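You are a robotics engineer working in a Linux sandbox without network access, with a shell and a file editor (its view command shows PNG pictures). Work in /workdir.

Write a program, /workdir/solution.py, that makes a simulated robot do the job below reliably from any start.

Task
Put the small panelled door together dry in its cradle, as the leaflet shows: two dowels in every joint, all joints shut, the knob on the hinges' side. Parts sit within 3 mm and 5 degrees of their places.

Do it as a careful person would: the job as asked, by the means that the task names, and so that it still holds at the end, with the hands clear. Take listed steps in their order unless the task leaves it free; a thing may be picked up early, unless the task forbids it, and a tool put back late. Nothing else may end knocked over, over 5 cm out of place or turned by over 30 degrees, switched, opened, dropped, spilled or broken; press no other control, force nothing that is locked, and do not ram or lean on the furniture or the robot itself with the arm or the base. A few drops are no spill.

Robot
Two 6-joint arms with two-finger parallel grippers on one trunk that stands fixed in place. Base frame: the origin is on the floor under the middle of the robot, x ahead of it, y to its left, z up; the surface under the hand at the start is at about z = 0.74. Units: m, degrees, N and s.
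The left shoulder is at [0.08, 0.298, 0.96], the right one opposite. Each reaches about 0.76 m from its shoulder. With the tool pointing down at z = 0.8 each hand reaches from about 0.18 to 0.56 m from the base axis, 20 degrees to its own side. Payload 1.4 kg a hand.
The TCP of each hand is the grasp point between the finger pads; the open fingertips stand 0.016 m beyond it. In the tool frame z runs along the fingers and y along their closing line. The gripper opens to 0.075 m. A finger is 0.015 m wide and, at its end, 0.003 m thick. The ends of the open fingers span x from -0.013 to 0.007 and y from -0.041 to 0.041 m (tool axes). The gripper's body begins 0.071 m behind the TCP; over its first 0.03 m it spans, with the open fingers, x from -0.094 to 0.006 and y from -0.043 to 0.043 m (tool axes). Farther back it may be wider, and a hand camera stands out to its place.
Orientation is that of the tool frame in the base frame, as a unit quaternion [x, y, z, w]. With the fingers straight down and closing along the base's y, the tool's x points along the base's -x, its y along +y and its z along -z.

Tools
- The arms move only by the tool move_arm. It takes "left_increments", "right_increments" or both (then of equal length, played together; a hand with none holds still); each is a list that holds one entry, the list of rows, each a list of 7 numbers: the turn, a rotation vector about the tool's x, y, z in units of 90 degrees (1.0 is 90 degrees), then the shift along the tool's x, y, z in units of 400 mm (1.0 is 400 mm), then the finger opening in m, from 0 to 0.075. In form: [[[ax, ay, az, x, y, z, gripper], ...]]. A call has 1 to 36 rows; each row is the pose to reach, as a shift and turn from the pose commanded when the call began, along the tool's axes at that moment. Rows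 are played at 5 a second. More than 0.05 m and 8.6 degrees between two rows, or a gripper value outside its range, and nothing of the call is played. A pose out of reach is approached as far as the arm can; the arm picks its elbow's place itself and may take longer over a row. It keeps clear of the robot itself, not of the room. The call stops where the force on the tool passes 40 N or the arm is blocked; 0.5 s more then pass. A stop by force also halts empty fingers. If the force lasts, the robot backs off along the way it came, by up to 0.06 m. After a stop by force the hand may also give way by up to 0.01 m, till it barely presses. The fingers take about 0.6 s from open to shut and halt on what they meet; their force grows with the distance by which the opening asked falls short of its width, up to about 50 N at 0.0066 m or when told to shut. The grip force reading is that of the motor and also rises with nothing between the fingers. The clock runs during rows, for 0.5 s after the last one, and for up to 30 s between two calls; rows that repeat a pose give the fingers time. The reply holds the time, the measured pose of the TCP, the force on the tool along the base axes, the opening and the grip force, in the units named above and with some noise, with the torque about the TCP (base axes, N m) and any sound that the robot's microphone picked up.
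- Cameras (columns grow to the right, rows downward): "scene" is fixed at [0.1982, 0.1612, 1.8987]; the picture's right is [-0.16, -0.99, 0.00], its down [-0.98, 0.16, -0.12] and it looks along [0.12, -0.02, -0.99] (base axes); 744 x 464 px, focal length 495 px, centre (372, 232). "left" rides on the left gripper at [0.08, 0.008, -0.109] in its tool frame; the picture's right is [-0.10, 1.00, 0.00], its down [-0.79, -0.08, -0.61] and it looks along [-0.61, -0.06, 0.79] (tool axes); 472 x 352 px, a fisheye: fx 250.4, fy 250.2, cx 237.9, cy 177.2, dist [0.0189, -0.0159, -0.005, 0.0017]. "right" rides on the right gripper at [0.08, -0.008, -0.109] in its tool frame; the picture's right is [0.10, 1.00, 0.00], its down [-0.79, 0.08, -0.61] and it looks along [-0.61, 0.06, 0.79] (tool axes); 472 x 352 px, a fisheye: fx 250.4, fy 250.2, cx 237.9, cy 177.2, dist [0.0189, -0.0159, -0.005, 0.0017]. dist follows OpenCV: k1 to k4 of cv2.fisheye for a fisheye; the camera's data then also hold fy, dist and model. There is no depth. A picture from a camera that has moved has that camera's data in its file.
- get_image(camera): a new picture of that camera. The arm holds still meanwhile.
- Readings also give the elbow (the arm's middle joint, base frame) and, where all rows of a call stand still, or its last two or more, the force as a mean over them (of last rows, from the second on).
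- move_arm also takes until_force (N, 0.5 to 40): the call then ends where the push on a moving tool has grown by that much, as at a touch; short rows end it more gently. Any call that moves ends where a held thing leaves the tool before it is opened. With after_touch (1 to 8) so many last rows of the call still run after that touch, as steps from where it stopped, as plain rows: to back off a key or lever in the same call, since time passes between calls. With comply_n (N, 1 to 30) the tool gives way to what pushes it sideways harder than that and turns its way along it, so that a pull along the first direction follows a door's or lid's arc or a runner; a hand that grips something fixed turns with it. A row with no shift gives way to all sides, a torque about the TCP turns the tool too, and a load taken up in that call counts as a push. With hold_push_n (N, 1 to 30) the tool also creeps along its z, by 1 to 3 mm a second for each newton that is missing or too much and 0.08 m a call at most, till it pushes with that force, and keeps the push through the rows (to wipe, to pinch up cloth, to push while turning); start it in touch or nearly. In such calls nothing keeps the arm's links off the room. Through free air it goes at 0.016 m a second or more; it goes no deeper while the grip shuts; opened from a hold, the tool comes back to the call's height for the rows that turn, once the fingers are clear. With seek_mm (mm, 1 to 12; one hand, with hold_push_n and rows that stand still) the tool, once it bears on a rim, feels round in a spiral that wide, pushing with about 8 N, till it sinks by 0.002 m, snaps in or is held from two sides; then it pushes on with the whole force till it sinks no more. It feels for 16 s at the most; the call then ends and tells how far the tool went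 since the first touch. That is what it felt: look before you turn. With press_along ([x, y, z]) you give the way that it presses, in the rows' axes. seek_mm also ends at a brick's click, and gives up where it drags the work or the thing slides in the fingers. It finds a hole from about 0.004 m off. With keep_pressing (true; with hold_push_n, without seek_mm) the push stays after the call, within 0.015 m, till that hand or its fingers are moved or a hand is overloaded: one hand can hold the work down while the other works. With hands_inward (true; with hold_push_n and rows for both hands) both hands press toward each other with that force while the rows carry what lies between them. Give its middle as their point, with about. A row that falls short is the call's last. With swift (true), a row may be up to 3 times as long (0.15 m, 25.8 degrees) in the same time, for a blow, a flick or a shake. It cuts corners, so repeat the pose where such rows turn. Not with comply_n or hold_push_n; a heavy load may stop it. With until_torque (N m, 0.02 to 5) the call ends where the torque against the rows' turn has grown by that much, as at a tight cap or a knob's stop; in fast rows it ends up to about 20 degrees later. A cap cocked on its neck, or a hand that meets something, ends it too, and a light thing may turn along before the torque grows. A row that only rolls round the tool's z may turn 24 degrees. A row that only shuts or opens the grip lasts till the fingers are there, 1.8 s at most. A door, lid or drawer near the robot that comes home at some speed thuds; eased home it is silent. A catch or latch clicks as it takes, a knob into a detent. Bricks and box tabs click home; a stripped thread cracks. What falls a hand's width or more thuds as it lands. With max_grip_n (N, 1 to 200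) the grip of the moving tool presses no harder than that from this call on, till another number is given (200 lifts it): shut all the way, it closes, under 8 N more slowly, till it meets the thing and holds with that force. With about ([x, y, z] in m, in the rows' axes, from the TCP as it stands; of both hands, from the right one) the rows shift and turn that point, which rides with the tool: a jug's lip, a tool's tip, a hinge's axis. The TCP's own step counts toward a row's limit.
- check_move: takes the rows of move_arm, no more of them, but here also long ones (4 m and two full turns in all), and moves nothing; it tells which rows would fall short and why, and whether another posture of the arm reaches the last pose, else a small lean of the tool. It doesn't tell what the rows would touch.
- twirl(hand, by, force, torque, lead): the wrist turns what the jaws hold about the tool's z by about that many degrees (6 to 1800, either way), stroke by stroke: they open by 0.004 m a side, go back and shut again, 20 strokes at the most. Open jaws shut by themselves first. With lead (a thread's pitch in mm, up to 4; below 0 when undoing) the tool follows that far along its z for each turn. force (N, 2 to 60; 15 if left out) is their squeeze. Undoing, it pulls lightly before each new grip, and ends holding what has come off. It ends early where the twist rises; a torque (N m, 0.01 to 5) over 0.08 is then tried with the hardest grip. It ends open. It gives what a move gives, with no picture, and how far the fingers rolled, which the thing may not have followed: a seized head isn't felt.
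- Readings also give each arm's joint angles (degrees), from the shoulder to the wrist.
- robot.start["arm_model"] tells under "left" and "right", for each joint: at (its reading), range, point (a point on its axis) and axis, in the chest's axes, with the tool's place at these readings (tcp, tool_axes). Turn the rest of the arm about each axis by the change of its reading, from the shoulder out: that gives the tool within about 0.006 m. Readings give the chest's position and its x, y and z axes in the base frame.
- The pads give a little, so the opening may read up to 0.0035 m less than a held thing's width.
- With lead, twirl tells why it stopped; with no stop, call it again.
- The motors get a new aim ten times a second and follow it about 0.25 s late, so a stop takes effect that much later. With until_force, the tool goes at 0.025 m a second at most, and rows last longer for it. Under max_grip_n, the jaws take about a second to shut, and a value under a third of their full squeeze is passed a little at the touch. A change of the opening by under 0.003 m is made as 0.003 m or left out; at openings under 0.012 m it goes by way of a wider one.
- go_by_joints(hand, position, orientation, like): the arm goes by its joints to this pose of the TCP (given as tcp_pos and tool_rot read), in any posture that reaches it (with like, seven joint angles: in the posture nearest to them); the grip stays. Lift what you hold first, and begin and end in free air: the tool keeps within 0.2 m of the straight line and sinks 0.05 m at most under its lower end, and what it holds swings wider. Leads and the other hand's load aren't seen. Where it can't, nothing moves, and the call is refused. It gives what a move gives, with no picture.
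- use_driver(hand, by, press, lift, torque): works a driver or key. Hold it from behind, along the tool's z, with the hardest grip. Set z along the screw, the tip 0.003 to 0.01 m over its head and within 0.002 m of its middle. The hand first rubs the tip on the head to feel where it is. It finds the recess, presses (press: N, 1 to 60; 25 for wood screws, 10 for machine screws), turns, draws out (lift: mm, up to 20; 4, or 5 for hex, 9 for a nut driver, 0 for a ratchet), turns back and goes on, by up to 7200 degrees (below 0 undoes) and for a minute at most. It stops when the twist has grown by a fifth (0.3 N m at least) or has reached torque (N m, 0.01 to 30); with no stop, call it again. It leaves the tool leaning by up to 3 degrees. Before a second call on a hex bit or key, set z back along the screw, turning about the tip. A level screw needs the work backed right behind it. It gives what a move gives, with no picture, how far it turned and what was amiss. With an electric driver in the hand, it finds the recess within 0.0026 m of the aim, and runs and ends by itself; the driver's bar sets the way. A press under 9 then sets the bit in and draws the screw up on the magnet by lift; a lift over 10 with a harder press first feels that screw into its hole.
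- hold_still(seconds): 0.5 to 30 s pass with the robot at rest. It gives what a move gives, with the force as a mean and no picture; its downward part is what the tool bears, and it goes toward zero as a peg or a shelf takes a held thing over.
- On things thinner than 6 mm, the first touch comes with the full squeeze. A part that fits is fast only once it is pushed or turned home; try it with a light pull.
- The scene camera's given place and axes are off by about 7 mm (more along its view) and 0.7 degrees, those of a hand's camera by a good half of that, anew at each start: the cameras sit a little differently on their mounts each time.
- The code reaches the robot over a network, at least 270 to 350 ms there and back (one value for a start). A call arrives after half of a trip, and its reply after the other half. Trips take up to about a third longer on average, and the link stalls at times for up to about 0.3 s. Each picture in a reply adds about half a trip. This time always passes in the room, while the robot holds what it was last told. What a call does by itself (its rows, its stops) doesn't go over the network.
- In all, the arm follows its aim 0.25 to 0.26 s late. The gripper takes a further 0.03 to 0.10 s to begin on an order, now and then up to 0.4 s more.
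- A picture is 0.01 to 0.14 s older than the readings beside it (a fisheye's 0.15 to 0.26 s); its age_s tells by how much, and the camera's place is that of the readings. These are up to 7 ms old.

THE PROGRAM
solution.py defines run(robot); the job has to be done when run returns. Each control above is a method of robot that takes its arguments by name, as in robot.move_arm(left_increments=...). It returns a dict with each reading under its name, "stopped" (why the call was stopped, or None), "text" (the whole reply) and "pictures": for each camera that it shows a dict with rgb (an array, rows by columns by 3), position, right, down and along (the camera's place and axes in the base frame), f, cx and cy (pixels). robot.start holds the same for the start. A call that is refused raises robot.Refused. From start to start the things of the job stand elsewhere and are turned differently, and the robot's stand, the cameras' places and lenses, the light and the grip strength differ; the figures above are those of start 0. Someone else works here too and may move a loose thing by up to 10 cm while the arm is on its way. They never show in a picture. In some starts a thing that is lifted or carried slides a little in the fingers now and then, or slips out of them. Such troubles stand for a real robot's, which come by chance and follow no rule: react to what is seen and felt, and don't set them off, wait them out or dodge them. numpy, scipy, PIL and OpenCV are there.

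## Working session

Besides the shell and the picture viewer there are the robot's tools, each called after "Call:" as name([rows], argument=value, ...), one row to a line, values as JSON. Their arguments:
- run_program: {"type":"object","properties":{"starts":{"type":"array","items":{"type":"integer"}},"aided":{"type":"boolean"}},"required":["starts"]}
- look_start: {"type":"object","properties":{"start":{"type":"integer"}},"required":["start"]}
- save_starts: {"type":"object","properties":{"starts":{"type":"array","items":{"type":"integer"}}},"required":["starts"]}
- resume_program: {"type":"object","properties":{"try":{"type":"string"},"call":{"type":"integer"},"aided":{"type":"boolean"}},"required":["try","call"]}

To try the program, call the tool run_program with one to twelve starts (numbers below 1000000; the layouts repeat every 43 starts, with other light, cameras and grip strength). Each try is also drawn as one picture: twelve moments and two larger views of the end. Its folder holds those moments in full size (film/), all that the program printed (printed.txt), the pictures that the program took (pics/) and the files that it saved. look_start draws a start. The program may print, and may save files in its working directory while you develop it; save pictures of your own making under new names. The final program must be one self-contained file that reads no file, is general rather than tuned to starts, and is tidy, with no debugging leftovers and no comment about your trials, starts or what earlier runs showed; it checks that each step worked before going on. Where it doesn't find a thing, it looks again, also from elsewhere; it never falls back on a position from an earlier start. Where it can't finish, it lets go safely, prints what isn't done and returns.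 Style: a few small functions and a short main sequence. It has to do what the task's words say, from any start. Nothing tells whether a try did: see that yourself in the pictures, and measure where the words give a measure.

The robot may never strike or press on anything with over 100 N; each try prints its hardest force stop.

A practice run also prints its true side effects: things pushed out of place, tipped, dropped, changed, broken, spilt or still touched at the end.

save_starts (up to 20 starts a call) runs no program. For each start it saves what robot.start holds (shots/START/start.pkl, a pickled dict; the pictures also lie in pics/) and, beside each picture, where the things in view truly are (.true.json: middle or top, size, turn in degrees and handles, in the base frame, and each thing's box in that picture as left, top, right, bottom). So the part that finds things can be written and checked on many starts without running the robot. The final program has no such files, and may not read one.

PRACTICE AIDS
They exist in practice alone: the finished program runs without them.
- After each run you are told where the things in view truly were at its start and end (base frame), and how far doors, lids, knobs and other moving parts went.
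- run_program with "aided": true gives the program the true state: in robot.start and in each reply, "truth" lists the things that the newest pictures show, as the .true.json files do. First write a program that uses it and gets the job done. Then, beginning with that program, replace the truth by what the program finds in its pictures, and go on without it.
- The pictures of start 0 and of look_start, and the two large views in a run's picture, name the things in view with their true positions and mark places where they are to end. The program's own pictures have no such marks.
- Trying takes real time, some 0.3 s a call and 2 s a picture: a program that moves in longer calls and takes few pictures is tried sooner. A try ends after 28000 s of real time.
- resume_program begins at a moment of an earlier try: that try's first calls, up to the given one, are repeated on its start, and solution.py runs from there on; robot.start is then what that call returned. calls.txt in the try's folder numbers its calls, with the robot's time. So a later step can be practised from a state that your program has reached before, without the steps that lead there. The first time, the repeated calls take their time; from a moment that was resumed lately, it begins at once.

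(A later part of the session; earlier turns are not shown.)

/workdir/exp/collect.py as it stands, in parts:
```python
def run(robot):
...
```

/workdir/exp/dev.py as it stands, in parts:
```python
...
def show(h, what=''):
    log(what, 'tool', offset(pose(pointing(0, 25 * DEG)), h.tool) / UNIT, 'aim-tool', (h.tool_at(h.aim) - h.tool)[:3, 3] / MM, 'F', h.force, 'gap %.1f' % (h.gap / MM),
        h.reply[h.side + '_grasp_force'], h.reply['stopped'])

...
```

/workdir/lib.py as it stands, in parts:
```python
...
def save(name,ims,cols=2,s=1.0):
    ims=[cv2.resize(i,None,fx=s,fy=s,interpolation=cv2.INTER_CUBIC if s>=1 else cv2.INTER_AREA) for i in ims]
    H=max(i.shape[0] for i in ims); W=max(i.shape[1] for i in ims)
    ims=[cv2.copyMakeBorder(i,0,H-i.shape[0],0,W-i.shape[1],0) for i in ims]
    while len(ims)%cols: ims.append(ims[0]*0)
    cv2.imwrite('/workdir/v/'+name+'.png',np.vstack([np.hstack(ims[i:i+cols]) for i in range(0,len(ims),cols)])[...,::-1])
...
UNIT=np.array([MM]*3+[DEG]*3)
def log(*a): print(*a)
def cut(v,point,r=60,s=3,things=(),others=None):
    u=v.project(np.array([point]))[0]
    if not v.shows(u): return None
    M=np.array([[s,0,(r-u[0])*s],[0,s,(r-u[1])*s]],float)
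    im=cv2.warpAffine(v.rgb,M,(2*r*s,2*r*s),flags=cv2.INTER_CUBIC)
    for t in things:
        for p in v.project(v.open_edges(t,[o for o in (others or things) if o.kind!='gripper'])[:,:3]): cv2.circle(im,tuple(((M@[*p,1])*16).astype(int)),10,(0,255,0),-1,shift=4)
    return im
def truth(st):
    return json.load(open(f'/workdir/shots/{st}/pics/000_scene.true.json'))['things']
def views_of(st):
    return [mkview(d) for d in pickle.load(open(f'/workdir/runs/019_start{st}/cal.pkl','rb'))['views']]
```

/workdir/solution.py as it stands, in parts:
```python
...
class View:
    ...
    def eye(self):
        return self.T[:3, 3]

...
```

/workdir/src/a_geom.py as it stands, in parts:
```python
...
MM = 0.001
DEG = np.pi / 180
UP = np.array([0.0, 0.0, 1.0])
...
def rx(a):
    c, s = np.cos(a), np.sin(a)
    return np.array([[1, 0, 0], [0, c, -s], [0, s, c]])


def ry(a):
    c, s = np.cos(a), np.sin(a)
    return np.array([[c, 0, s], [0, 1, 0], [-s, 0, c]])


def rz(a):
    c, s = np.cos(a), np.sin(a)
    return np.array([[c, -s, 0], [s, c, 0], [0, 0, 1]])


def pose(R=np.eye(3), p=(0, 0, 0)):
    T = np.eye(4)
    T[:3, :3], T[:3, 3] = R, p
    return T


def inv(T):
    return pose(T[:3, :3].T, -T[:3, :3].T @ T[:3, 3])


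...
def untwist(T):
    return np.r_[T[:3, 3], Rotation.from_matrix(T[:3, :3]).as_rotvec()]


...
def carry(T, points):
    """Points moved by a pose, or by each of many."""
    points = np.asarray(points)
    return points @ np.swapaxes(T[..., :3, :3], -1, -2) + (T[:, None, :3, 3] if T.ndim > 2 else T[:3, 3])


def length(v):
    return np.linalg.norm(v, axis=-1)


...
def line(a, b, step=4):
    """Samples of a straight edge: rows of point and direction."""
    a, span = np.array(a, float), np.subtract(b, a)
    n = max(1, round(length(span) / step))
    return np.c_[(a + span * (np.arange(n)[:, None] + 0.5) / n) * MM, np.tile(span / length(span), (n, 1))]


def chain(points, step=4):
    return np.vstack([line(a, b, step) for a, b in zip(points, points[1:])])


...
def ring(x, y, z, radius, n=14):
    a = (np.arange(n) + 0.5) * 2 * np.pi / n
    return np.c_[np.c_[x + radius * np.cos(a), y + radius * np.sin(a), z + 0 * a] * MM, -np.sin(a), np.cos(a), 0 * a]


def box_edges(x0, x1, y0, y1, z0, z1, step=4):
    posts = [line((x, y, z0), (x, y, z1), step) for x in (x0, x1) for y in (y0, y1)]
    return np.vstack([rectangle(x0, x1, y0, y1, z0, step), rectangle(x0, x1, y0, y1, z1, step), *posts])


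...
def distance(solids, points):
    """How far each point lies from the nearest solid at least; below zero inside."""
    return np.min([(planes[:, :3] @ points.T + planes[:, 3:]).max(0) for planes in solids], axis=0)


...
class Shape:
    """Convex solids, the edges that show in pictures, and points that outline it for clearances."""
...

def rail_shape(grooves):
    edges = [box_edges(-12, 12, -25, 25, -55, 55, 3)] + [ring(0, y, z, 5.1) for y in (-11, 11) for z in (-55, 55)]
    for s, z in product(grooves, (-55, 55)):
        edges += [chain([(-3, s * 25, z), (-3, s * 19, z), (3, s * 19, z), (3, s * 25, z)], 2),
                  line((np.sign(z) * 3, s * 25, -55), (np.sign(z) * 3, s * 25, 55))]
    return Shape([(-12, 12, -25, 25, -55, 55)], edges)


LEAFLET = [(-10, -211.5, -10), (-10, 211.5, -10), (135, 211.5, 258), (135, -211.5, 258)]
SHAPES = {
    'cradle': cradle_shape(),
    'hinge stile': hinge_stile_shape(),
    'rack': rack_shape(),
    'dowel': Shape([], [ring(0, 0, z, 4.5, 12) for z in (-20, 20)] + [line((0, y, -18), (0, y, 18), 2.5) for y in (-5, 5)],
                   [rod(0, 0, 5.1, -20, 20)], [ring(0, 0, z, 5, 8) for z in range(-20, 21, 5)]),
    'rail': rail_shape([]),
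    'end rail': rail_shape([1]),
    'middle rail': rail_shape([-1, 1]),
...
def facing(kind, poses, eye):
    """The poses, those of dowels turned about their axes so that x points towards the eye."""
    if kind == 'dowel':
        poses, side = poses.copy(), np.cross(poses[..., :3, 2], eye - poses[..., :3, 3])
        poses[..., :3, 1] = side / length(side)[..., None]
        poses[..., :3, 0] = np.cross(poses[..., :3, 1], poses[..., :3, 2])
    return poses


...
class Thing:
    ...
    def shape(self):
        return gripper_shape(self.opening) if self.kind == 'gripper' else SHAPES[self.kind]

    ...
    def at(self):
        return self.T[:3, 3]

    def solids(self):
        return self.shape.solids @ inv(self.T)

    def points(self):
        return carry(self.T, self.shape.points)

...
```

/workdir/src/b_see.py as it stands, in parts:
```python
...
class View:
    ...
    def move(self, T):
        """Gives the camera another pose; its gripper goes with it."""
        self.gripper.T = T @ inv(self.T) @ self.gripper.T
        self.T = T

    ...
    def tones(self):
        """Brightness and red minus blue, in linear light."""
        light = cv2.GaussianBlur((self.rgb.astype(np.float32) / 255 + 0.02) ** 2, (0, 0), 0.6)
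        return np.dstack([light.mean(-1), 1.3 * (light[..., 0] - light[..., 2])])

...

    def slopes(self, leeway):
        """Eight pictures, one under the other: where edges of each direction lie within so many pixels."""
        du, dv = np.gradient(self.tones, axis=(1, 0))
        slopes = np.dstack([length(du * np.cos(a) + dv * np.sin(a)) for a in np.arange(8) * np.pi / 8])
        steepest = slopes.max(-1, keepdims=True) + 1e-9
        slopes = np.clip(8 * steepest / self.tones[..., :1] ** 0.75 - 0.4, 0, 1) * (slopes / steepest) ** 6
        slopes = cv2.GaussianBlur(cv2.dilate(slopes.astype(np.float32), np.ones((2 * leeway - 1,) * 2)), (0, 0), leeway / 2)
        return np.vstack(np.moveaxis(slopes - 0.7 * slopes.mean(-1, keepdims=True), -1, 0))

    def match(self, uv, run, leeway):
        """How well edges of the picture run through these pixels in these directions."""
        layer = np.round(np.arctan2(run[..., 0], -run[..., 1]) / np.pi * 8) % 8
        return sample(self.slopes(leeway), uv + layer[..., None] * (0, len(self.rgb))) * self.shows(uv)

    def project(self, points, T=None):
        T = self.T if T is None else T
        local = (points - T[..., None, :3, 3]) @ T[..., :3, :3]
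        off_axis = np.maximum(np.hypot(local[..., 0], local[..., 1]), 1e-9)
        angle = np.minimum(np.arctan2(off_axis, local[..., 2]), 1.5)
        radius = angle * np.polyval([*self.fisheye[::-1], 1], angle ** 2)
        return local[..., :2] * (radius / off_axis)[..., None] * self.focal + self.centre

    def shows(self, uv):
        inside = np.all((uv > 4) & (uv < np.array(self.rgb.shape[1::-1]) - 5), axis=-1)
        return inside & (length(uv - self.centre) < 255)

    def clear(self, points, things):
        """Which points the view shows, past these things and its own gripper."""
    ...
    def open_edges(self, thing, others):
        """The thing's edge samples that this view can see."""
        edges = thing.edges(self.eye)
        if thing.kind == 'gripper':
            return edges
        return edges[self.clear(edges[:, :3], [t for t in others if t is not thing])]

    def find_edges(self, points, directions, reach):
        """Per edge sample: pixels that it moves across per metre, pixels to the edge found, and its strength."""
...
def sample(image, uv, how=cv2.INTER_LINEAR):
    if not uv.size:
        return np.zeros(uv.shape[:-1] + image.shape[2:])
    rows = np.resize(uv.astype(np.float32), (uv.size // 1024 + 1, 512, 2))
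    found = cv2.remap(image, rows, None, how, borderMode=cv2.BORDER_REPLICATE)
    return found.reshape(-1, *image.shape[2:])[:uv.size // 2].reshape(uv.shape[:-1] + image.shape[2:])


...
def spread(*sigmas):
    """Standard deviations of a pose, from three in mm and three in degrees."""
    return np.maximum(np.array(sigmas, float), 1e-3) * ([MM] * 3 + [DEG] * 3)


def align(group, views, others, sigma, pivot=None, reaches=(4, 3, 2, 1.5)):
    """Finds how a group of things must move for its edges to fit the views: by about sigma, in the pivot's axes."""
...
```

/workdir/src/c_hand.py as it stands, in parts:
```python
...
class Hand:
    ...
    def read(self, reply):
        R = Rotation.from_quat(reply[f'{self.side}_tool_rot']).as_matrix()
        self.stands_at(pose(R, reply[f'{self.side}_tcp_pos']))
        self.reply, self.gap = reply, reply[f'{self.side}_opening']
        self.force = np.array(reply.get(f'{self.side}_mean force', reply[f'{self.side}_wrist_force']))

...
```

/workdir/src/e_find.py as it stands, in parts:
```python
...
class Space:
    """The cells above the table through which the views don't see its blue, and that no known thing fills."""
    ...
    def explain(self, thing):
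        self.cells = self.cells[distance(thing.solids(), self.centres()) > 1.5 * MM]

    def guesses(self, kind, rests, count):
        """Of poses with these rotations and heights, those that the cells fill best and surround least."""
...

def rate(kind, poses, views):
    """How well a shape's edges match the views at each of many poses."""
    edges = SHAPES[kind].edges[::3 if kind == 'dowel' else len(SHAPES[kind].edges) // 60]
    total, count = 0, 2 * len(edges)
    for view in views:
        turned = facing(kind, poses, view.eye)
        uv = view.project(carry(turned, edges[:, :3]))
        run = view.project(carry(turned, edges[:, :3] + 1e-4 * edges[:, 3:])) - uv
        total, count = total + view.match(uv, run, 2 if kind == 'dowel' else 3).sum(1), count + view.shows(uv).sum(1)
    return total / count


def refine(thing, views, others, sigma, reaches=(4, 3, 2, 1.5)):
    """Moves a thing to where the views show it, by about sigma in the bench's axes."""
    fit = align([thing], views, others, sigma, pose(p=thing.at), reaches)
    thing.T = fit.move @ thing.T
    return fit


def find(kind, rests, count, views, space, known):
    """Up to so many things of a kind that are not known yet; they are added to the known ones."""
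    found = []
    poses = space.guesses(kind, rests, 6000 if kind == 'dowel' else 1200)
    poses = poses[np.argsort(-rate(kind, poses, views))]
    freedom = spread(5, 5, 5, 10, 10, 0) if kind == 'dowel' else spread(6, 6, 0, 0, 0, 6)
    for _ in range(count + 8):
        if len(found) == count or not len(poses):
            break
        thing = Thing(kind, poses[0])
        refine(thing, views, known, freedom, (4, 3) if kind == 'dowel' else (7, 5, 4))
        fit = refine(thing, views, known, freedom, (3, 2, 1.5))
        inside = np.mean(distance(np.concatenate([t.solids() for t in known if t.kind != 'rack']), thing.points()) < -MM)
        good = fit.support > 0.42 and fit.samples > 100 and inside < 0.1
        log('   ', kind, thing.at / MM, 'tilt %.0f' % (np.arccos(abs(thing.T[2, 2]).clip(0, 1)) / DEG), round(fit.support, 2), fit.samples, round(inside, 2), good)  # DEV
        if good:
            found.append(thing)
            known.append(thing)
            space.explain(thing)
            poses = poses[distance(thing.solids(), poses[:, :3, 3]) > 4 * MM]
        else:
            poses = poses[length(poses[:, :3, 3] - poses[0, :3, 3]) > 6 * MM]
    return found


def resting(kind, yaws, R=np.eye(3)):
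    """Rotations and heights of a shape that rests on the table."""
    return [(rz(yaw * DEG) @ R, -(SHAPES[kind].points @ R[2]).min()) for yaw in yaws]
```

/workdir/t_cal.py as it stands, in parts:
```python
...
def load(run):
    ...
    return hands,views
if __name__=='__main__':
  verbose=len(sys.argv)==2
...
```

```bash
cd /workdir; export OMP_NUM_THREADS=1; python3 - <<'E'
e=open('src/e_find.py').read()
e=e.replace("""        inside = np.mean(distance(np.concatenate([t.solids() for t in known if t.kind != 'rack']), thing.points()) < -MM)
""","""        body = 0.8 * thing.points() + 0.2 * thing.at
        inside = np.mean(distance(np.concatenate([t.solids() for t in known if t.kind != 'rack']), body) < 0)
""")
open('src/e_find.py','w').write(e)
E
cat > t3.py <<'E'
from lib import *
import lib
lib.log=lambda *a:None
rows=[];ims=[]
for st in (0,23,26):
    V=views_of(st); known=[*CRADLE]; sp=Space(V)
    for k in known: sp.explain(k)
    find('leaflet',resting('leaflet',range(-10,11,2)),1,V,sp,known)
    f=find('dowel',[(np.eye(3),.02)],7,V,sp,known)
    for d in f:
        d.T=pose(p=(*d.at[:2],.02))
        refine(d,V,known,spread(2,2,0,0,0,0))
        for v in V:
            E=v.open_edges(d,known)
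            if len(E)<30: continue
            rates,gap,s=v.find_edges(E[:,:3],E[:,3:],2.5)
            T=facing('dowel',d.T,v.eye); L=carry(inv(T),E[:,:3])/MM
            el=np.arcsin((v.eye-d.at)[2]/length(v.eye-d.at))/DEG
            out=np.where(abs(L[:,2:])>19,np.c_[L[:,:2],0*L[:,2]],np.c_[0*L[:,0],L[:,1],0*L[:,0]]); out=out/length(out)[:,None]@T[:3,:3].T
            sign=np.sign((rates*out).sum(1))
            rows.append(np.c_[L,gap*sign/length(rates)/MM,s,0*s+el,length(rates)*MM])
            if len(ims)<12 and length(v.eye-d.at)<.33 and np.random.rand()<.3: ims.append(cut(v,d.at,20,6,[d]))
R=np.vstack(rows)
for lo,hi in ((20,45),(45,60),(60,90)):
  e=(R[:,5]>lo)&(R[:,5]<=hi)&(R[:,4]>.5)
  for name,m in (('top far',(R[:,2]>19)&(R[:,0]<-3)),('top side',(R[:,2]>19)&(abs(R[:,0])<2)),('top near',(R[:,2]>19)&(R[:,0]>3)),('bot near',(R[:,2]<-19)&(R[:,0]>3)),('sides',abs(R[:,2])<19)):
    print(lo,name,(e&m).sum(),np.percentile(R[e&m,3],[25,50,75]),'%.1f'%np.median(R[e&m,4]),end=' | ')
  print()
save('m',ims,6,1)
E
python3 t3.py
```

```text
20 top far 310 [-0.4  -0.12  0.21] 2.1 | 20 top side 313 [-0.88 -0.51  0.25] 1.7 | 20 top near 315 [-1.11 -0.67 -0.1 ] 1.2 | 20 bot near 325 [-1.42 -1.16 -0.96] 1.8 | 20 sides 2330 [-0.1   0.17  0.44] 2.0 | 
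45 top far 265 [-0.81 -0.6  -0.4 ] 2.4 | 45 top side 269 [-0.9  -0.69 -0.43] 2.2 | 45 top near 271 [-0.89 -0.7  -0.41] 1.7 | 45 bot near 267 [-1.02 -0.79 -0.51] 1.6 | 45 sides 1899 [-0.17  0.09  0.3 ] 1.9 | 
60 top far 228 [-0.72 -0.53 -0.29] 2.4 | 60 top side 231 [-0.73 -0.54 -0.29] 2.4 | 60 top near 237 [-0.89 -0.58 -0.31] 1.8 | 60 bot near 239 [-0.71 -0.39 -0.19] 1.5 | 60 sides 1669 [-0.65 -0.16  0.12] 1.9 | 
```

View /workdir/v/m.png

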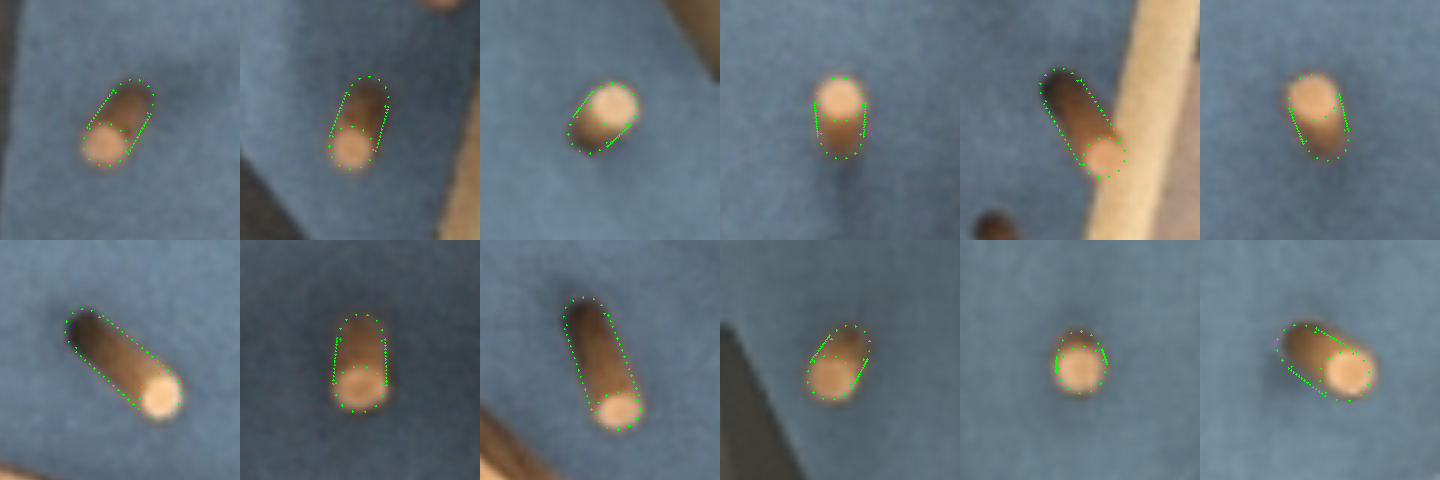

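```bash
cd /workdir; export OMP_NUM_THREADS=1; python3 - <<'E'
a=open('src/a_geom.py').read()
a=a.replace("""Shape([], [ring(0, 0, z, 4.5, 12) for z in (-20, 20)] + [line((0, y, -18), (0, y, 18), 2.5) for y in (-5, 5)],""",
"""Shape([], [ring(0, 0, 20, 3.9, 12), ring(0, 0, -18.8, 4.7, 12), line((0, -5, -17), (0, -5, 17), 2.5),
                        line((0, 5, -17), (0, 5, 17), 2.5)],""")
a=a.replace('''    """The poses, those of dowels turned about their axes so that x points towards the eye."""
    if kind == 'dowel':
        poses, side = poses.copy(), np.cross(poses[..., :3, 2], eye - poses[..., :3, 3])
        poses[..., :3, 1] = side / length(side)[..., None]
''','''    """The poses, those of dowels turned so that x and z point to the eye's side."""
    if kind == 'dowel':
        poses, sight = poses.copy(), eye - poses[..., :3, 3]
        poses[..., :3, 2] *= np.where((poses[..., :3, 2] * sight).sum(-1, keepdims=True) < 0, -1, 1)
        side = np.cross(poses[..., :3, 2], sight)
        poses[..., :3, 1] = side / length(side)[..., None]
''')
open('src/a_geom.py','w').write(a)
E
cat > t3.py <<'E'
from lib import *
import lib
lib.log=lambda *a:None
ims=[]
for st in (0,23,12):
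    V=views_of(st); known=[*CRADLE]; sp=Space(V)
    for k in known: sp.explain(k)
    find('leaflet',resting('leaflet',range(-10,11,2)),1,V,sp,known)
    for r in find('rail',resting('rail',range(0,180,10)),3,V,sp,known):
        f=align([r],V,known,spread(2,2,2,1,1,1)); print(st,r.at/MM,untwist(inv(r.T)@f.move@r.T)/UNIT,round(f.support,2))
        vs=sorted([v for v in V if v.clear(carry(r.T,[(0,.02,.055),(0,-.02,.055),(0,0,0.03)]),[]).all()],key=lambda v:length(v.eye-r.at))
        ims+=[cut(v,r.at+.03*UP,50,2) for v in vs[:2]]
save('m',ims,6,1.15)
E
python3 t3.py
```

```text
0 [-160.62  -49.09   55.  ] [ 0.02  0.    0.18 -0.09 -0.09 -0.  ] 0.8
0 [-120.9    93.62   55.  ] [-0.1   0.05  0.13  0.05  0.23  0.04] 0.8
0 [-82.39 439.94  55.  ] [-0.07  0.09  0.12 -0.59 -0.27 -0.1 ] 0.71
23 [-70.22  44.09  55.  ] [-0.01 -0.01  0.21 -0.14  0.02 -0.01] 0.85
23 [-10.72 271.94  55.  ] [-0.   -0.1  -0.25 -0.18  0.1   0.01] 0.76
23 [ 31.29 383.16  55.  ] [ 0.18 -0.62 -0.86 -0.49  0.22 -0.09] 0.75
12 [-18.5  361.74  55.  ] [-0.11  0.03 -0.33  0.22  0.32 -0.25] 0.74
12 [175.63 452.1   55.  ] [-0.15  0.19  0.58 -1.12 -0.79 -0.19] 0.61
12 [ 14.49 533.7   55.  ] [ 0.88 -0.55 -0.44 -1.11 -1.07  0.33] 0.56
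```

View /workdir/v/m.png

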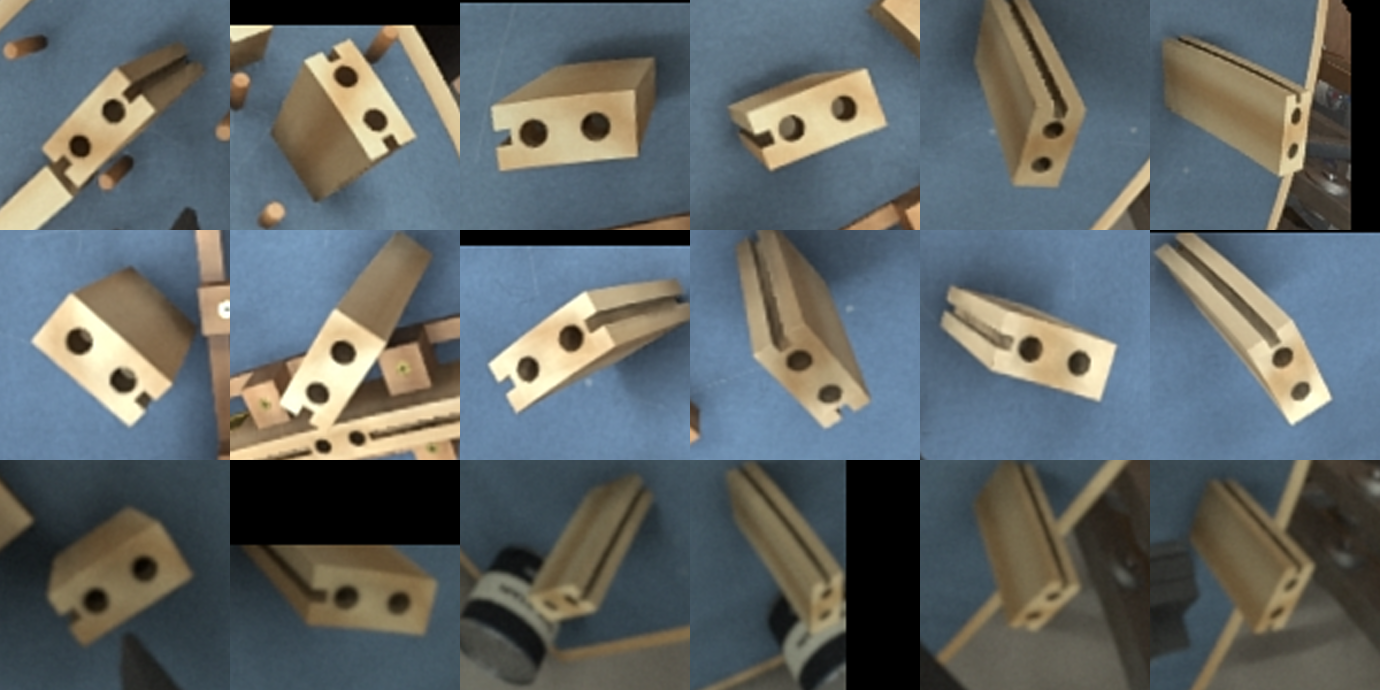

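```bash
cd /workdir; export OMP_NUM_THREADS=1; python3 - <<'E'
a=open('src/a_geom.py').read()
i=a.index('def rail_shape'); j=a.index('LEAFLET = ')
a=a[:i]+'''def rail_shape(grooves, body=True):
    edges = [box_edges(-12, 12, -25, 25, -55, 55, 3)] + [ring(0, y, z, 5.1) for y in (-11, 11) for z in (-55, 55)]
    edges = edges if body else []
    for s, z in product(grooves, (-55, 55)):
        edges += [chain([(-3, s * 25, z), (-3, s * 19, z), (3, s * 19, z), (3, s * 25, z)], 1.5),
                  line((np.sign(z) * 3, s * 25, -55), (np.sign(z) * 3, s * 25, 55), 8)]
    return Shape([(-12, 12, -25, 25, -55, 55)], edges)


'''+a[j:]
a=a.replace("    'end rail':","    'groove': rail_shape([1], body=False),\n    'end rail':")
open('src/a_geom.py','w').write(a)
E
cat >> src/e_find.py <<'E'


HALF_TURN = pose(rz(np.pi))
UPRIGHT_DOWELS = [(np.eye(3), z * MM) for z in (20, 25, 30, 42)]
FALLEN_DOWELS = resting('dowel', range(0, 180, 15), ry(90 * DEG)) + [
    (rz(yaw * DEG) @ ry(tilt * DEG), z * MM) for tilt, heights in ((70, (12, 20, 28)), (50, (15, 22, 30)), (25, (20, 28)))
    for z in heights for yaw in range(0, 360, 20)]
FALLEN_RAILS = resting('rail', range(0, 180, 6), ry(90 * DEG)) + resting('rail', range(0, 180, 6), rx(90 * DEG))


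def tell_grooves(rail, views, others):
    """Names a rail by its grooves; an end rail is turned so that its groove faces along its y."""
    others = [t for t in others if t is not rail]
    scores = [align([Thing('groove', rail.T @ turn)], views, others, spread(0.3, 0.3, 0.3, 0, 0, 0), None, (1.5,)).support
              for turn in (np.eye(4), HALF_TURN)]
    log('    grooves', np.array(scores))  # DEV
    rail.kind = 'middle rail' if min(scores) > 0.2 + 0.2 * max(scores) else 'end rail'
    if scores[1] > scores[0]:
        rail.T = rail.T @ HALF_TURN


def take_stock(views, fixed):
    """The fixed things and all the loose ones that the views show."""
    known, space = list(fixed), Space(views)
    for thing in fixed:
        space.explain(thing)

    def missing(kind, total):
        return total - sum(thing.kind.endswith(kind) for thing in known)

    def look_for(kind, total, rests):
        return find(kind, rests, missing(kind, total), views, space, known) if missing(kind, total) else []
    look_for('leaflet', 1, resting('leaflet', range(-20, 21, 2)))
    look_for('rack', 1, resting('rack', range(0, 180, 3)))
    look_for('knob stile', 1, resting('knob stile', range(0, 360, 2)))
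    for stand, side in product(look_for('stand', 1, resting('stand', range(0, 180, 3))), (-1, 1)):
        panel = Thing('panel', stand.T @ pose(p=(0, side * 60 * MM, 52 * MM)))
        if missing('panel', 2) and refine(panel, views, known, spread(2, 2, 0.3, 1, 1, 1)).support > 0.35:
            known.append(panel)
            space.explain(panel)
    for rail in look_for('rail', 3, resting('rail', range(0, 180, 10))) + look_for('rail', 3, FALLEN_RAILS):
        tell_grooves(rail, views, known)
    for dowel in look_for('dowel', 12, UPRIGHT_DOWELS) + look_for('dowel', 12, FALLEN_DOWELS):
        if abs(dowel.T[2, 2]) > np.cos(7 * DEG):
            dowel.T = pose(p=dowel.at)
    return known
E
cat > t4.py <<'E'
from lib import *
import lib
out=[]
if len(sys.argv)>2: lib.log=lambda *a:out.append(a)
TIN=Thing('tin',pose(p=(.33,.495,.06)))
for st in sys.argv[1:]:
    V=views_of(st); t=time.time(); out.clear()
    K=take_stock(V,[*CRADLE,TIN])
    pickle.dump([(k.kind,k.T) for k in K],open(f'runs/019_start{st}/stock.pkl','wb'))
    T=truth(int(st)); ks=[k for k in K if k.kind=='knob stile'][0]; off=np.round((np.array(T[0]['centre'])-ks.at)/.005)*.005
    errs=[]
    for x in T:
        kind={'fluted dowel':'dowel','twin-grooved rail':'middle rail','plywood door panel':'panel'}.get(x['name'],x['name'])
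        c=[k.at-(np.array(x['centre'])-off) for k in K if k.kind==kind]
        errs.append(min(c,key=length)/MM if c else np.ones(3)*99)
    errs=np.array(errs); errs[:,:2]-=np.median(errs[:,:2],0)
    print(st,'%.0fs'%(time.time()-t),len(K)-3,'maxerr',abs(errs).max(0),'z',errs[6:,2].mean().round(2),'grooves',*[a[1] for a in out if 'grooves' in a[0]])
    print('   good',*['%.2f'%a[4] for a in out if len(a)>5 and a[7]],' bad',*['%.2f'%a[4] for a in out if len(a)>5 and not a[7]], ' odd',*[(k.at/MM,round(np.arccos(abs(k.T[2,2]))/DEG)) for k in K if k.kind=='dowel' and (abs(k.T[2,2])<.99 or abs(k.at[2]-.02)>.003)])
E
(python3 t4.py 0 2 3 16 18 21 > /tmp/a.txt 2>&1 &  python3 t4.py 23 31 32 42 26 12 > /tmp/b.txt 2>&1; wait); cat /tmp/a.txt /tmp/b.txt
```

```text
0 21s 21 maxerr [11.08  0.74  1.26] z 0.39 grooves [0.88 0.86] [0.9 0.1] [0.63 0.09]
   good 0.67 0.95 0.88 0.71 0.80 0.80 0.71 0.85 0.91 0.91 0.86 0.87 0.91 0.96 0.95 0.94 0.98 0.78 0.93  bad  odd
2 26s 21 maxerr [124.25 211.99   1.59] z 0.75 grooves [0.89 0.87] [0.53 0.22] [0.72 0.07]
   good 0.58 0.84 0.75 0.63 0.88 0.85 0.84 0.88 0.95 0.80 0.84 0.73 0.82 0.92 0.84 0.94 0.60 0.44 0.50  bad 0.85 0.79 0.46 0.79 0.62 0.37 0.37 0.86 0.73 0.51  odd (array([-103.63,  -41.91,   39.79]), 0) (array([-36.69,  -7.27,  13.25]), 68)
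3 27s 21 maxerr [103.37  46.87   7.72] z -0.22 grooves [0.01 0.75] [0.36 0.38] [0.78 0.11]
   good 0.65 0.85 0.78 0.62 0.69 0.78 0.77 0.92 0.91 0.88 0.91 0.93 0.81 0.85 0.80 0.85 0.79 0.76 0.50  bad 0.79 0.67 0.68 0.56 0.51 0.79 0.54 0.70 0.63 0.65 0.63 0.71 0.00 0.73 0.65 0.61 0.32  odd (array([  29.39, -111.89,   15.4 ]), 60)
16 25s 20 maxerr [109.2   22.32  12.39] z 1.85 grooves [0.8  0.06] [0.8  0.76] [0.64 0.08]
   good 0.61 0.93 0.90 0.70 0.68 0.80 0.75 0.90 0.77 0.95 0.95 0.94 0.93 0.71 0.94 0.91 0.85 0.90  bad 0.86 0.72 0.62 0.79 0.39 0.31 0.69 0.86 0.69 0.41 0.32 0.43 0.64 0.43 0.42 0.38 0.43 0.43  odd
18 25s 21 maxerr [ 11.07 329.24   9.62] z -0.17 grooves [0.36 0.67] [0.82 0.13] [0.53 0.64]
   good 0.66 0.92 0.90 0.67 0.75 0.79 0.63 0.79 0.86 0.89 0.86 0.91 0.76 0.90 0.79 0.87 0.85 0.50 0.45  bad 0.54 0.59 0.67 0.59 0.48 0.60 0.85 0.81 0.70 0.00 0.47 0.00  odd (array([ 58.98, -77.53,   8.16]), 86) (array([  55.51, -334.71,   10.38]), 57)
21 24s 20 maxerr [10.53 50.29 16.03] z 2.1 grooves [0.93 0.86] [0.17 0.78] [0.15 0.76]
   good 0.62 0.90 0.87 0.70 0.83 0.86 0.91 0.91 0.97 0.95 0.93 0.83 0.94 0.76 0.95 0.93 0.87 0.91  bad 0.36 0.61 0.92 0.71 0.74 0.36 0.80 0.82 0.75 0.57 0.52 0.56 0.64 0.58 0.52 0.57 0.56 0.56  odd
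23 26s 20 maxerr [63.45 57.33  5.47] z 0.96 grooves [0.03 0.86] [0.68 0.82] [0.78 0.08]
   good 0.61 0.87 0.86 0.72 0.85 0.75 0.72 0.74 0.94 0.94 0.88 0.92 0.88 0.94 0.78 0.94 0.95 0.54  bad 0.41 0.76 0.28 0.59 0.25 0.64 0.41 0.47 0.68 0.44 0.57 0.43 0.40 0.38 0.44 0.36 0.36 0.46  odd (array([ -36.81, -122.3 ,   26.31]), 0)
31 21s 21 maxerr [ 42.5  129.04  15.08] z 1.82 grooves [0.36 0.83] [0.94 0.72] [0.11 0.87]
   good 0.57 0.87 0.87 0.71 0.81 0.78 0.80 0.92 0.95 0.93 0.88 0.70 0.95 0.85 0.68 0.74 0.76 0.43 0.63  bad 0.75 0.39  odd (array([-207.92,  178.45,   41.54]), 7) (array([ -38.38, -119.39,   26.28]), 0)
32 24s 21 maxerr [10.83  1.13  2.64] z 0.49 grooves [0.62 0.04] [0.75 0.58] [0.11 0.65]
   good 0.68 0.87 0.87 0.65 0.67 0.89 0.57 0.87 0.96 0.87 0.78 0.85 0.75 0.89 0.77 0.89 0.64 0.79 0.74  bad 0.79 0.90 0.37 0.55 0.86 0.51 0.30 0.66 0.66 0.64 0.59 0.57 0.62  odd (array([ -63.34, -121.29,    7.64]), 90)
42 24s 21 maxerr [10.95  1.02  2.23] z 0.53 grooves [0.05 0.56] [0.61 0.62] [0.14 0.56]
   good 0.61 0.96 0.87 0.82 0.69 0.74 0.73 0.91 0.86 0.89 0.93 0.78 0.91 0.91 0.72 0.78 0.88 0.58 0.49  bad 0.38 0.67 0.78 0.66 0.37 0.15 0.66 0.73 0.35 0.70  odd (array([ 32.06, -75.09,  26.23]), 0) (array([117.83, -32.71,   7.23]), 90) (array([ 65.89, -36.1 ,   5.02]), 89)
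26 25s 21 maxerr [42.31 77.07  5.86] z -0.65 grooves [0.7  0.82] [0.8  0.15] [0.8  0.08]
   good 0.63 0.86 0.86 0.63 0.84 0.81 0.81 0.85 0.94 0.96 0.85 0.78 0.81 0.82 0.95 0.80 0.43 0.71 0.54  bad 0.74 0.82 0.60 0.68 0.74 0.58 0.35 0.81 0.85 0.79 0.38 0.76 0.00 0.35  odd (array([ 203.44, -257.71,   38.95]), 31) (array([ -18.36, -234.33,    2.51]), 84)
12 23s 21 maxerr [ 89.45 102.16  99.  ] z -0.72 grooves [0.64 0.18] [0.46 0.04] [0.46 0.15]
   good 0.64 0.89 0.83 0.71 0.70 0.60 0.53 0.83 0.91 0.92 0.93 0.77 0.71 0.75 0.75 0.85 0.87 0.88 0.52  bad 0.28 0.69 0.60 0.43 0.54 0.36 1.00 0.31 0.69 1.00 0.57  odd (array([-36.84, -11.32,  13.31]), 74)
```

```bash
cd /workdir; export OMP_NUM_THREADS=1; cat > t5.py <<'E'
from lib import *
def stock(st): return [Thing(*k) for k in pickle.load(open(f'/workdir/runs/019_start{st}/stock.pkl','rb'))]
OFF={}
def offs(st):
    K=stock(st); T=truth(st); r=[np.array(x['centre']) for x in T if 'rail' in x['name']]; m=[k.at for k in K if 'rail' in k.kind]
    return np.mean(r,0)-np.mean(m,0)
if __name__=='__main__':
  ims=[]
  for st in (2,3,16,18,21,23,31,26,12):
    K=stock(st); off=offs(st); V=views_of(st); al={}
    for c in ('scene','left','right'):
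        for x in json.load(open(f'shots/{st}/pics/000_{c}.true.json'))['things']:
            if 'dowel' in x['name']: al[tuple(x['centre'])]=x
    for c,x in al.items():
        p=np.array(c)-off; d=min(length(k.at-p) for k in K if k.kind=='dowel')
        if d>.003:
            print(st,len(al),p/MM,x['yaw'],x['tilt'],'%.0f'%(d/MM))
            vs=sorted([v for v in V if v.clear(np.array([p+.01*UP]),K[:2]).all()],key=lambda v:length(v.eye-p))
            ims+=[cut(v,p,30,3) for v in vs[:2]]
  save('m',ims,8,1)
E
python3 t5.py
```

```text
2 10 [  21.91 -547.74   20.  ] 8.0 0 245
2 10 [ -29.09 -396.74   20.  ] 165.0 25 110
3 10 [  -2.3  -415.84   29.  ] 34.0 0 114
16 10 [-56.17 -23.56   8.  ] -87.0 100 109
18 10 [ 59.26 -79.43   5.  ] 89.0 90 4
18 10 [  61.26 -413.43   20.  ] 26.0 26 80
21 10 [  90.4  -262.93    5.  ] -72.0 90 53
23 10 [  17.78 -198.94   15.  ] 119.0 52 86
31 10 [-60.06  80.35   5.  ] 97.0 90 137
26 10 [ 38.7  -62.87  26.  ] 147.0 0 88
26 10 [-34.3  -73.87  26.  ] 170.0 0 48
12 10 [33.22 90.8  26.  ] 101.0 0 124
```

View /workdir/v/m.png

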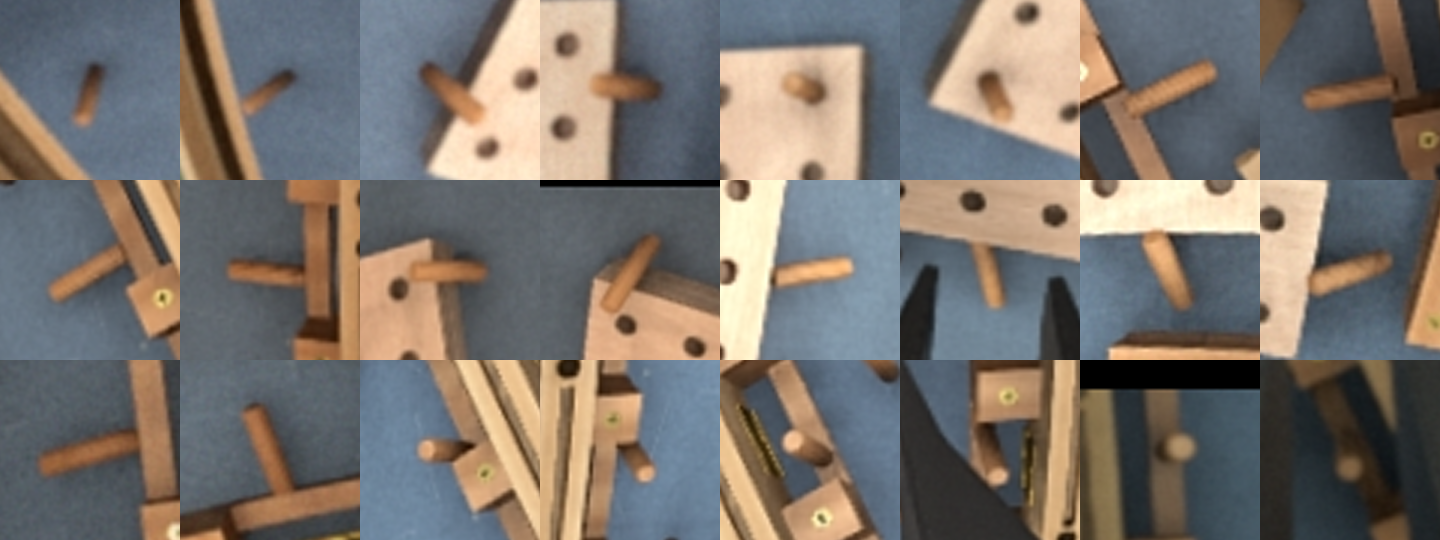

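```bash
cd /workdir; export OMP_NUM_THREADS=1; python3 - <<'E'
b=open('src/b_see.py').read()
i=b.index('    def slopes(self'); j=b.index('    def project(self')
b=b[:i]+'''    def match(self, uv, run, leeway, explained=()):
        """How well edges run by these pixels in these directions, other than those of the explained things."""
        du, dv = np.gradient(self.tones, axis=(1, 0))
        slopes = np.dstack([length(du * np.cos(a) + dv * np.sin(a)) for a in np.arange(8) * np.pi / 8])
        steepest = slopes.max(-1, keepdims=True) + 1e-9
        slopes = np.clip(8 * steepest / self.tones[..., :1] ** 0.75 - 0.4, 0, 1) * (slopes / steepest) ** 6
        new = np.ones(self.rgb.shape[:2], np.uint8)
        for thing in explained:
            edges = self.open_edges(thing, explained)
            strokes = np.stack([self.project(edges[:, :3] + side * edges[:, 3:]) for side in (-3 * MM, 3 * MM)], 1)
            cv2.polylines(new, list(strokes.round().astype(np.int32)), False, 0, 3)
        slopes = cv2.dilate((slopes * new[..., None]).astype(np.float32), np.ones((2 * leeway - 1,) * 2))
        slopes = cv2.GaussianBlur(slopes, (0, 0), leeway / 2)
        layers = np.vstack(np.moveaxis(slopes - 0.7 * slopes.mean(-1, keepdims=True), -1, 0))
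        layer = np.round(np.arctan2(run[..., 0], -run[..., 1]) / np.pi * 8) % 8
        return sample(layers, uv + layer[..., None] * (0, len(self.rgb))) * self.shows(uv)

'''+b[j:]
open('src/b_see.py','w').write(b)
e=open('src/e_find.py').read()
e=e.replace("def rate(kind, poses, views):","def rate(kind, poses, views, known):")
e=e.replace("""    edges = SHAPES[kind].edges[::3 if kind == 'dowel' else len(SHAPES[kind].edges) // 60]
""","""    edges = SHAPES[kind].edges[::max(2, len(SHAPES[kind].edges) // 60)]
""").replace("view.match(uv, run, 2 if kind == 'dowel' else 3)","view.match(uv, run, 2 if kind == 'dowel' else 3, known)").replace("rate(kind, poses, views))","rate(kind, poses, views, known))")
open('src/e_find.py','w').write(e)
E
cat > t6.py <<'E'
from t5 import *
for st in map(int,sys.argv[1:]):
    K=stock(st); off=offs(st); V=views_of(st)
    P=[(np.array(x['centre'])-off,x['tilt']) for x in truth(st) if 'dowel' in x['name']]
    known=[k for k in K if k.kind!='dowel' or (abs(k.T[2,2])>.99 and abs(k.at[2]-.02)<.003)]
    miss=[(p,t) for p,t in P if min(length(k.at-p) for k in known)>.003]
    sp=Space(V)
    for k in known: sp.explain(k)
    for name,rests in (('up',UPRIGHT_DOWELS),('fall',FALLEN_DOWELS)):
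        t0=time.time(); poses=sp.guesses('dowel',rests,8000); t1=time.time(); r=rate('dowel',poses,V,known); o=np.argsort(-r)
        print(st,name,len(poses),'%.0fs %.0fs'%(t1-t0,time.time()-t1),'top',r[o[[0,10,100]]],poses[o[0],:3,3]/MM,end=' | ')
        for p,t in miss:
            if (t<10)!=(name=='up'): continue
            n=np.flatnonzero(length(poses[:,:3,3]-p)<.005)
            print(np.round(p/MM),t,'hullrank',n[:1],'rank',np.flatnonzero(np.isin(o,n))[:1],r[n].max().round(2) if len(n) else '',end='; ')
        print()
E
(python3 t6.py 2 3 16 18 21 > /tmp/a.txt 2>&1 &  python3 t6.py 23 31 26 12 > /tmp/b.txt 2>&1; wait); cat /tmp/a.txt /tmp/b.txt
```

```text
2 up 8000 0s 3s top [0.16 0.14 0.11] [ -35.  -397.5   20. ] | [  22. -548.   20.] 0 hullrank [5857] rank [2] 0.14; 
2 fall 8000 2s 3s top [0.21 0.18 0.14] [-242.5 -312.5   20. ] | [ -29. -397.   20.] 25 hullrank [375] rank [196] 0.13; 
3 up 8000 0s 3s top [0.17 0.14 0.11] [ 187.5 -237.5   42. ] | [  -2. -416.   29.] 0 hullrank [] rank [] ; 
3 fall 8000 2s 3s top [0.24 0.22 0.16] [ -17.5 -100.    12. ] | 
16 up 8000 0s 3s top [0.17 0.15 0.12] [ 195. -165.   42.] | 
16 fall 8000 1s 3s top [0.23 0.22 0.15] [280.  472.5  28. ] | [-56. -24.   8.] 100 hullrank [681] rank [19] 0.21; 
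18 up 8000 0s 3s top [0.16 0.15 0.11] [  52.5 -412.5   25. ] | 
18 fall 8000 2s 3s top [0.27 0.24 0.17] [ 62.5 -77.5  12. ] | [ 59. -79.   5.] 90 hullrank [5790] rank [2] 0.26; [  61. -413.   20.] 26 hullrank [1617] rank [223] 0.15; 
21 up 8000 0s 3s top [0.18 0.15 0.12] [ 230.  -167.5   42. ] | 
21 fall 8000 2s 3s top [0.26 0.22 0.15] [  92.5 -262.5   12. ] | [  90. -263.    5.] 90 hullrank [5306] rank [105] 0.15; 
23 up 8000 0s 3s top [0.19 0.16 0.11] [-195.  -257.5   20. ] | [ -36. -121.   26.] 0 hullrank [5095] rank [13] 0.15; 
23 fall 8000 1s 3s top [0.23 0.22 0.15] [275. 465.  28.] | [  18. -199.   15.] 52 hullrank [789] rank [23] 0.2; 
31 up 8000 0s 3s top [0.17 0.14 0.11] [ 170.  -272.5   42. ] | [ -38. -119.   26.] 0 hullrank [1591] rank [3] 0.16; 
31 fall 8000 1s 3s top [0.33 0.29 0.15] [-62.5   77.5    4.62] | [-60.  80.   5.] 90 hullrank [530] rank [0] 0.33; 
26 up 8000 0s 3s top [0.19 0.16 0.11] [ 202.5 -257.5   42. ] | [ 39. -63.  26.] 0 hullrank [58] rank [3] 0.17; [-34. -74.  26.] 0 hullrank [] rank [] ; 
26 fall 8000 1s 3s top [0.22 0.21 0.15] [280.  467.5  28. ] | 
12 up 8000 0s 3s top [0.16 0.12 0.1 ] [ 205.  -237.5   42. ] | [33. 91. 26.] 0 hullrank [142] rank [4] 0.13; 
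12 fall 8000 2s 3s top [0.23 0.2  0.13] [ -17.5 -105.    20. ] | 
```

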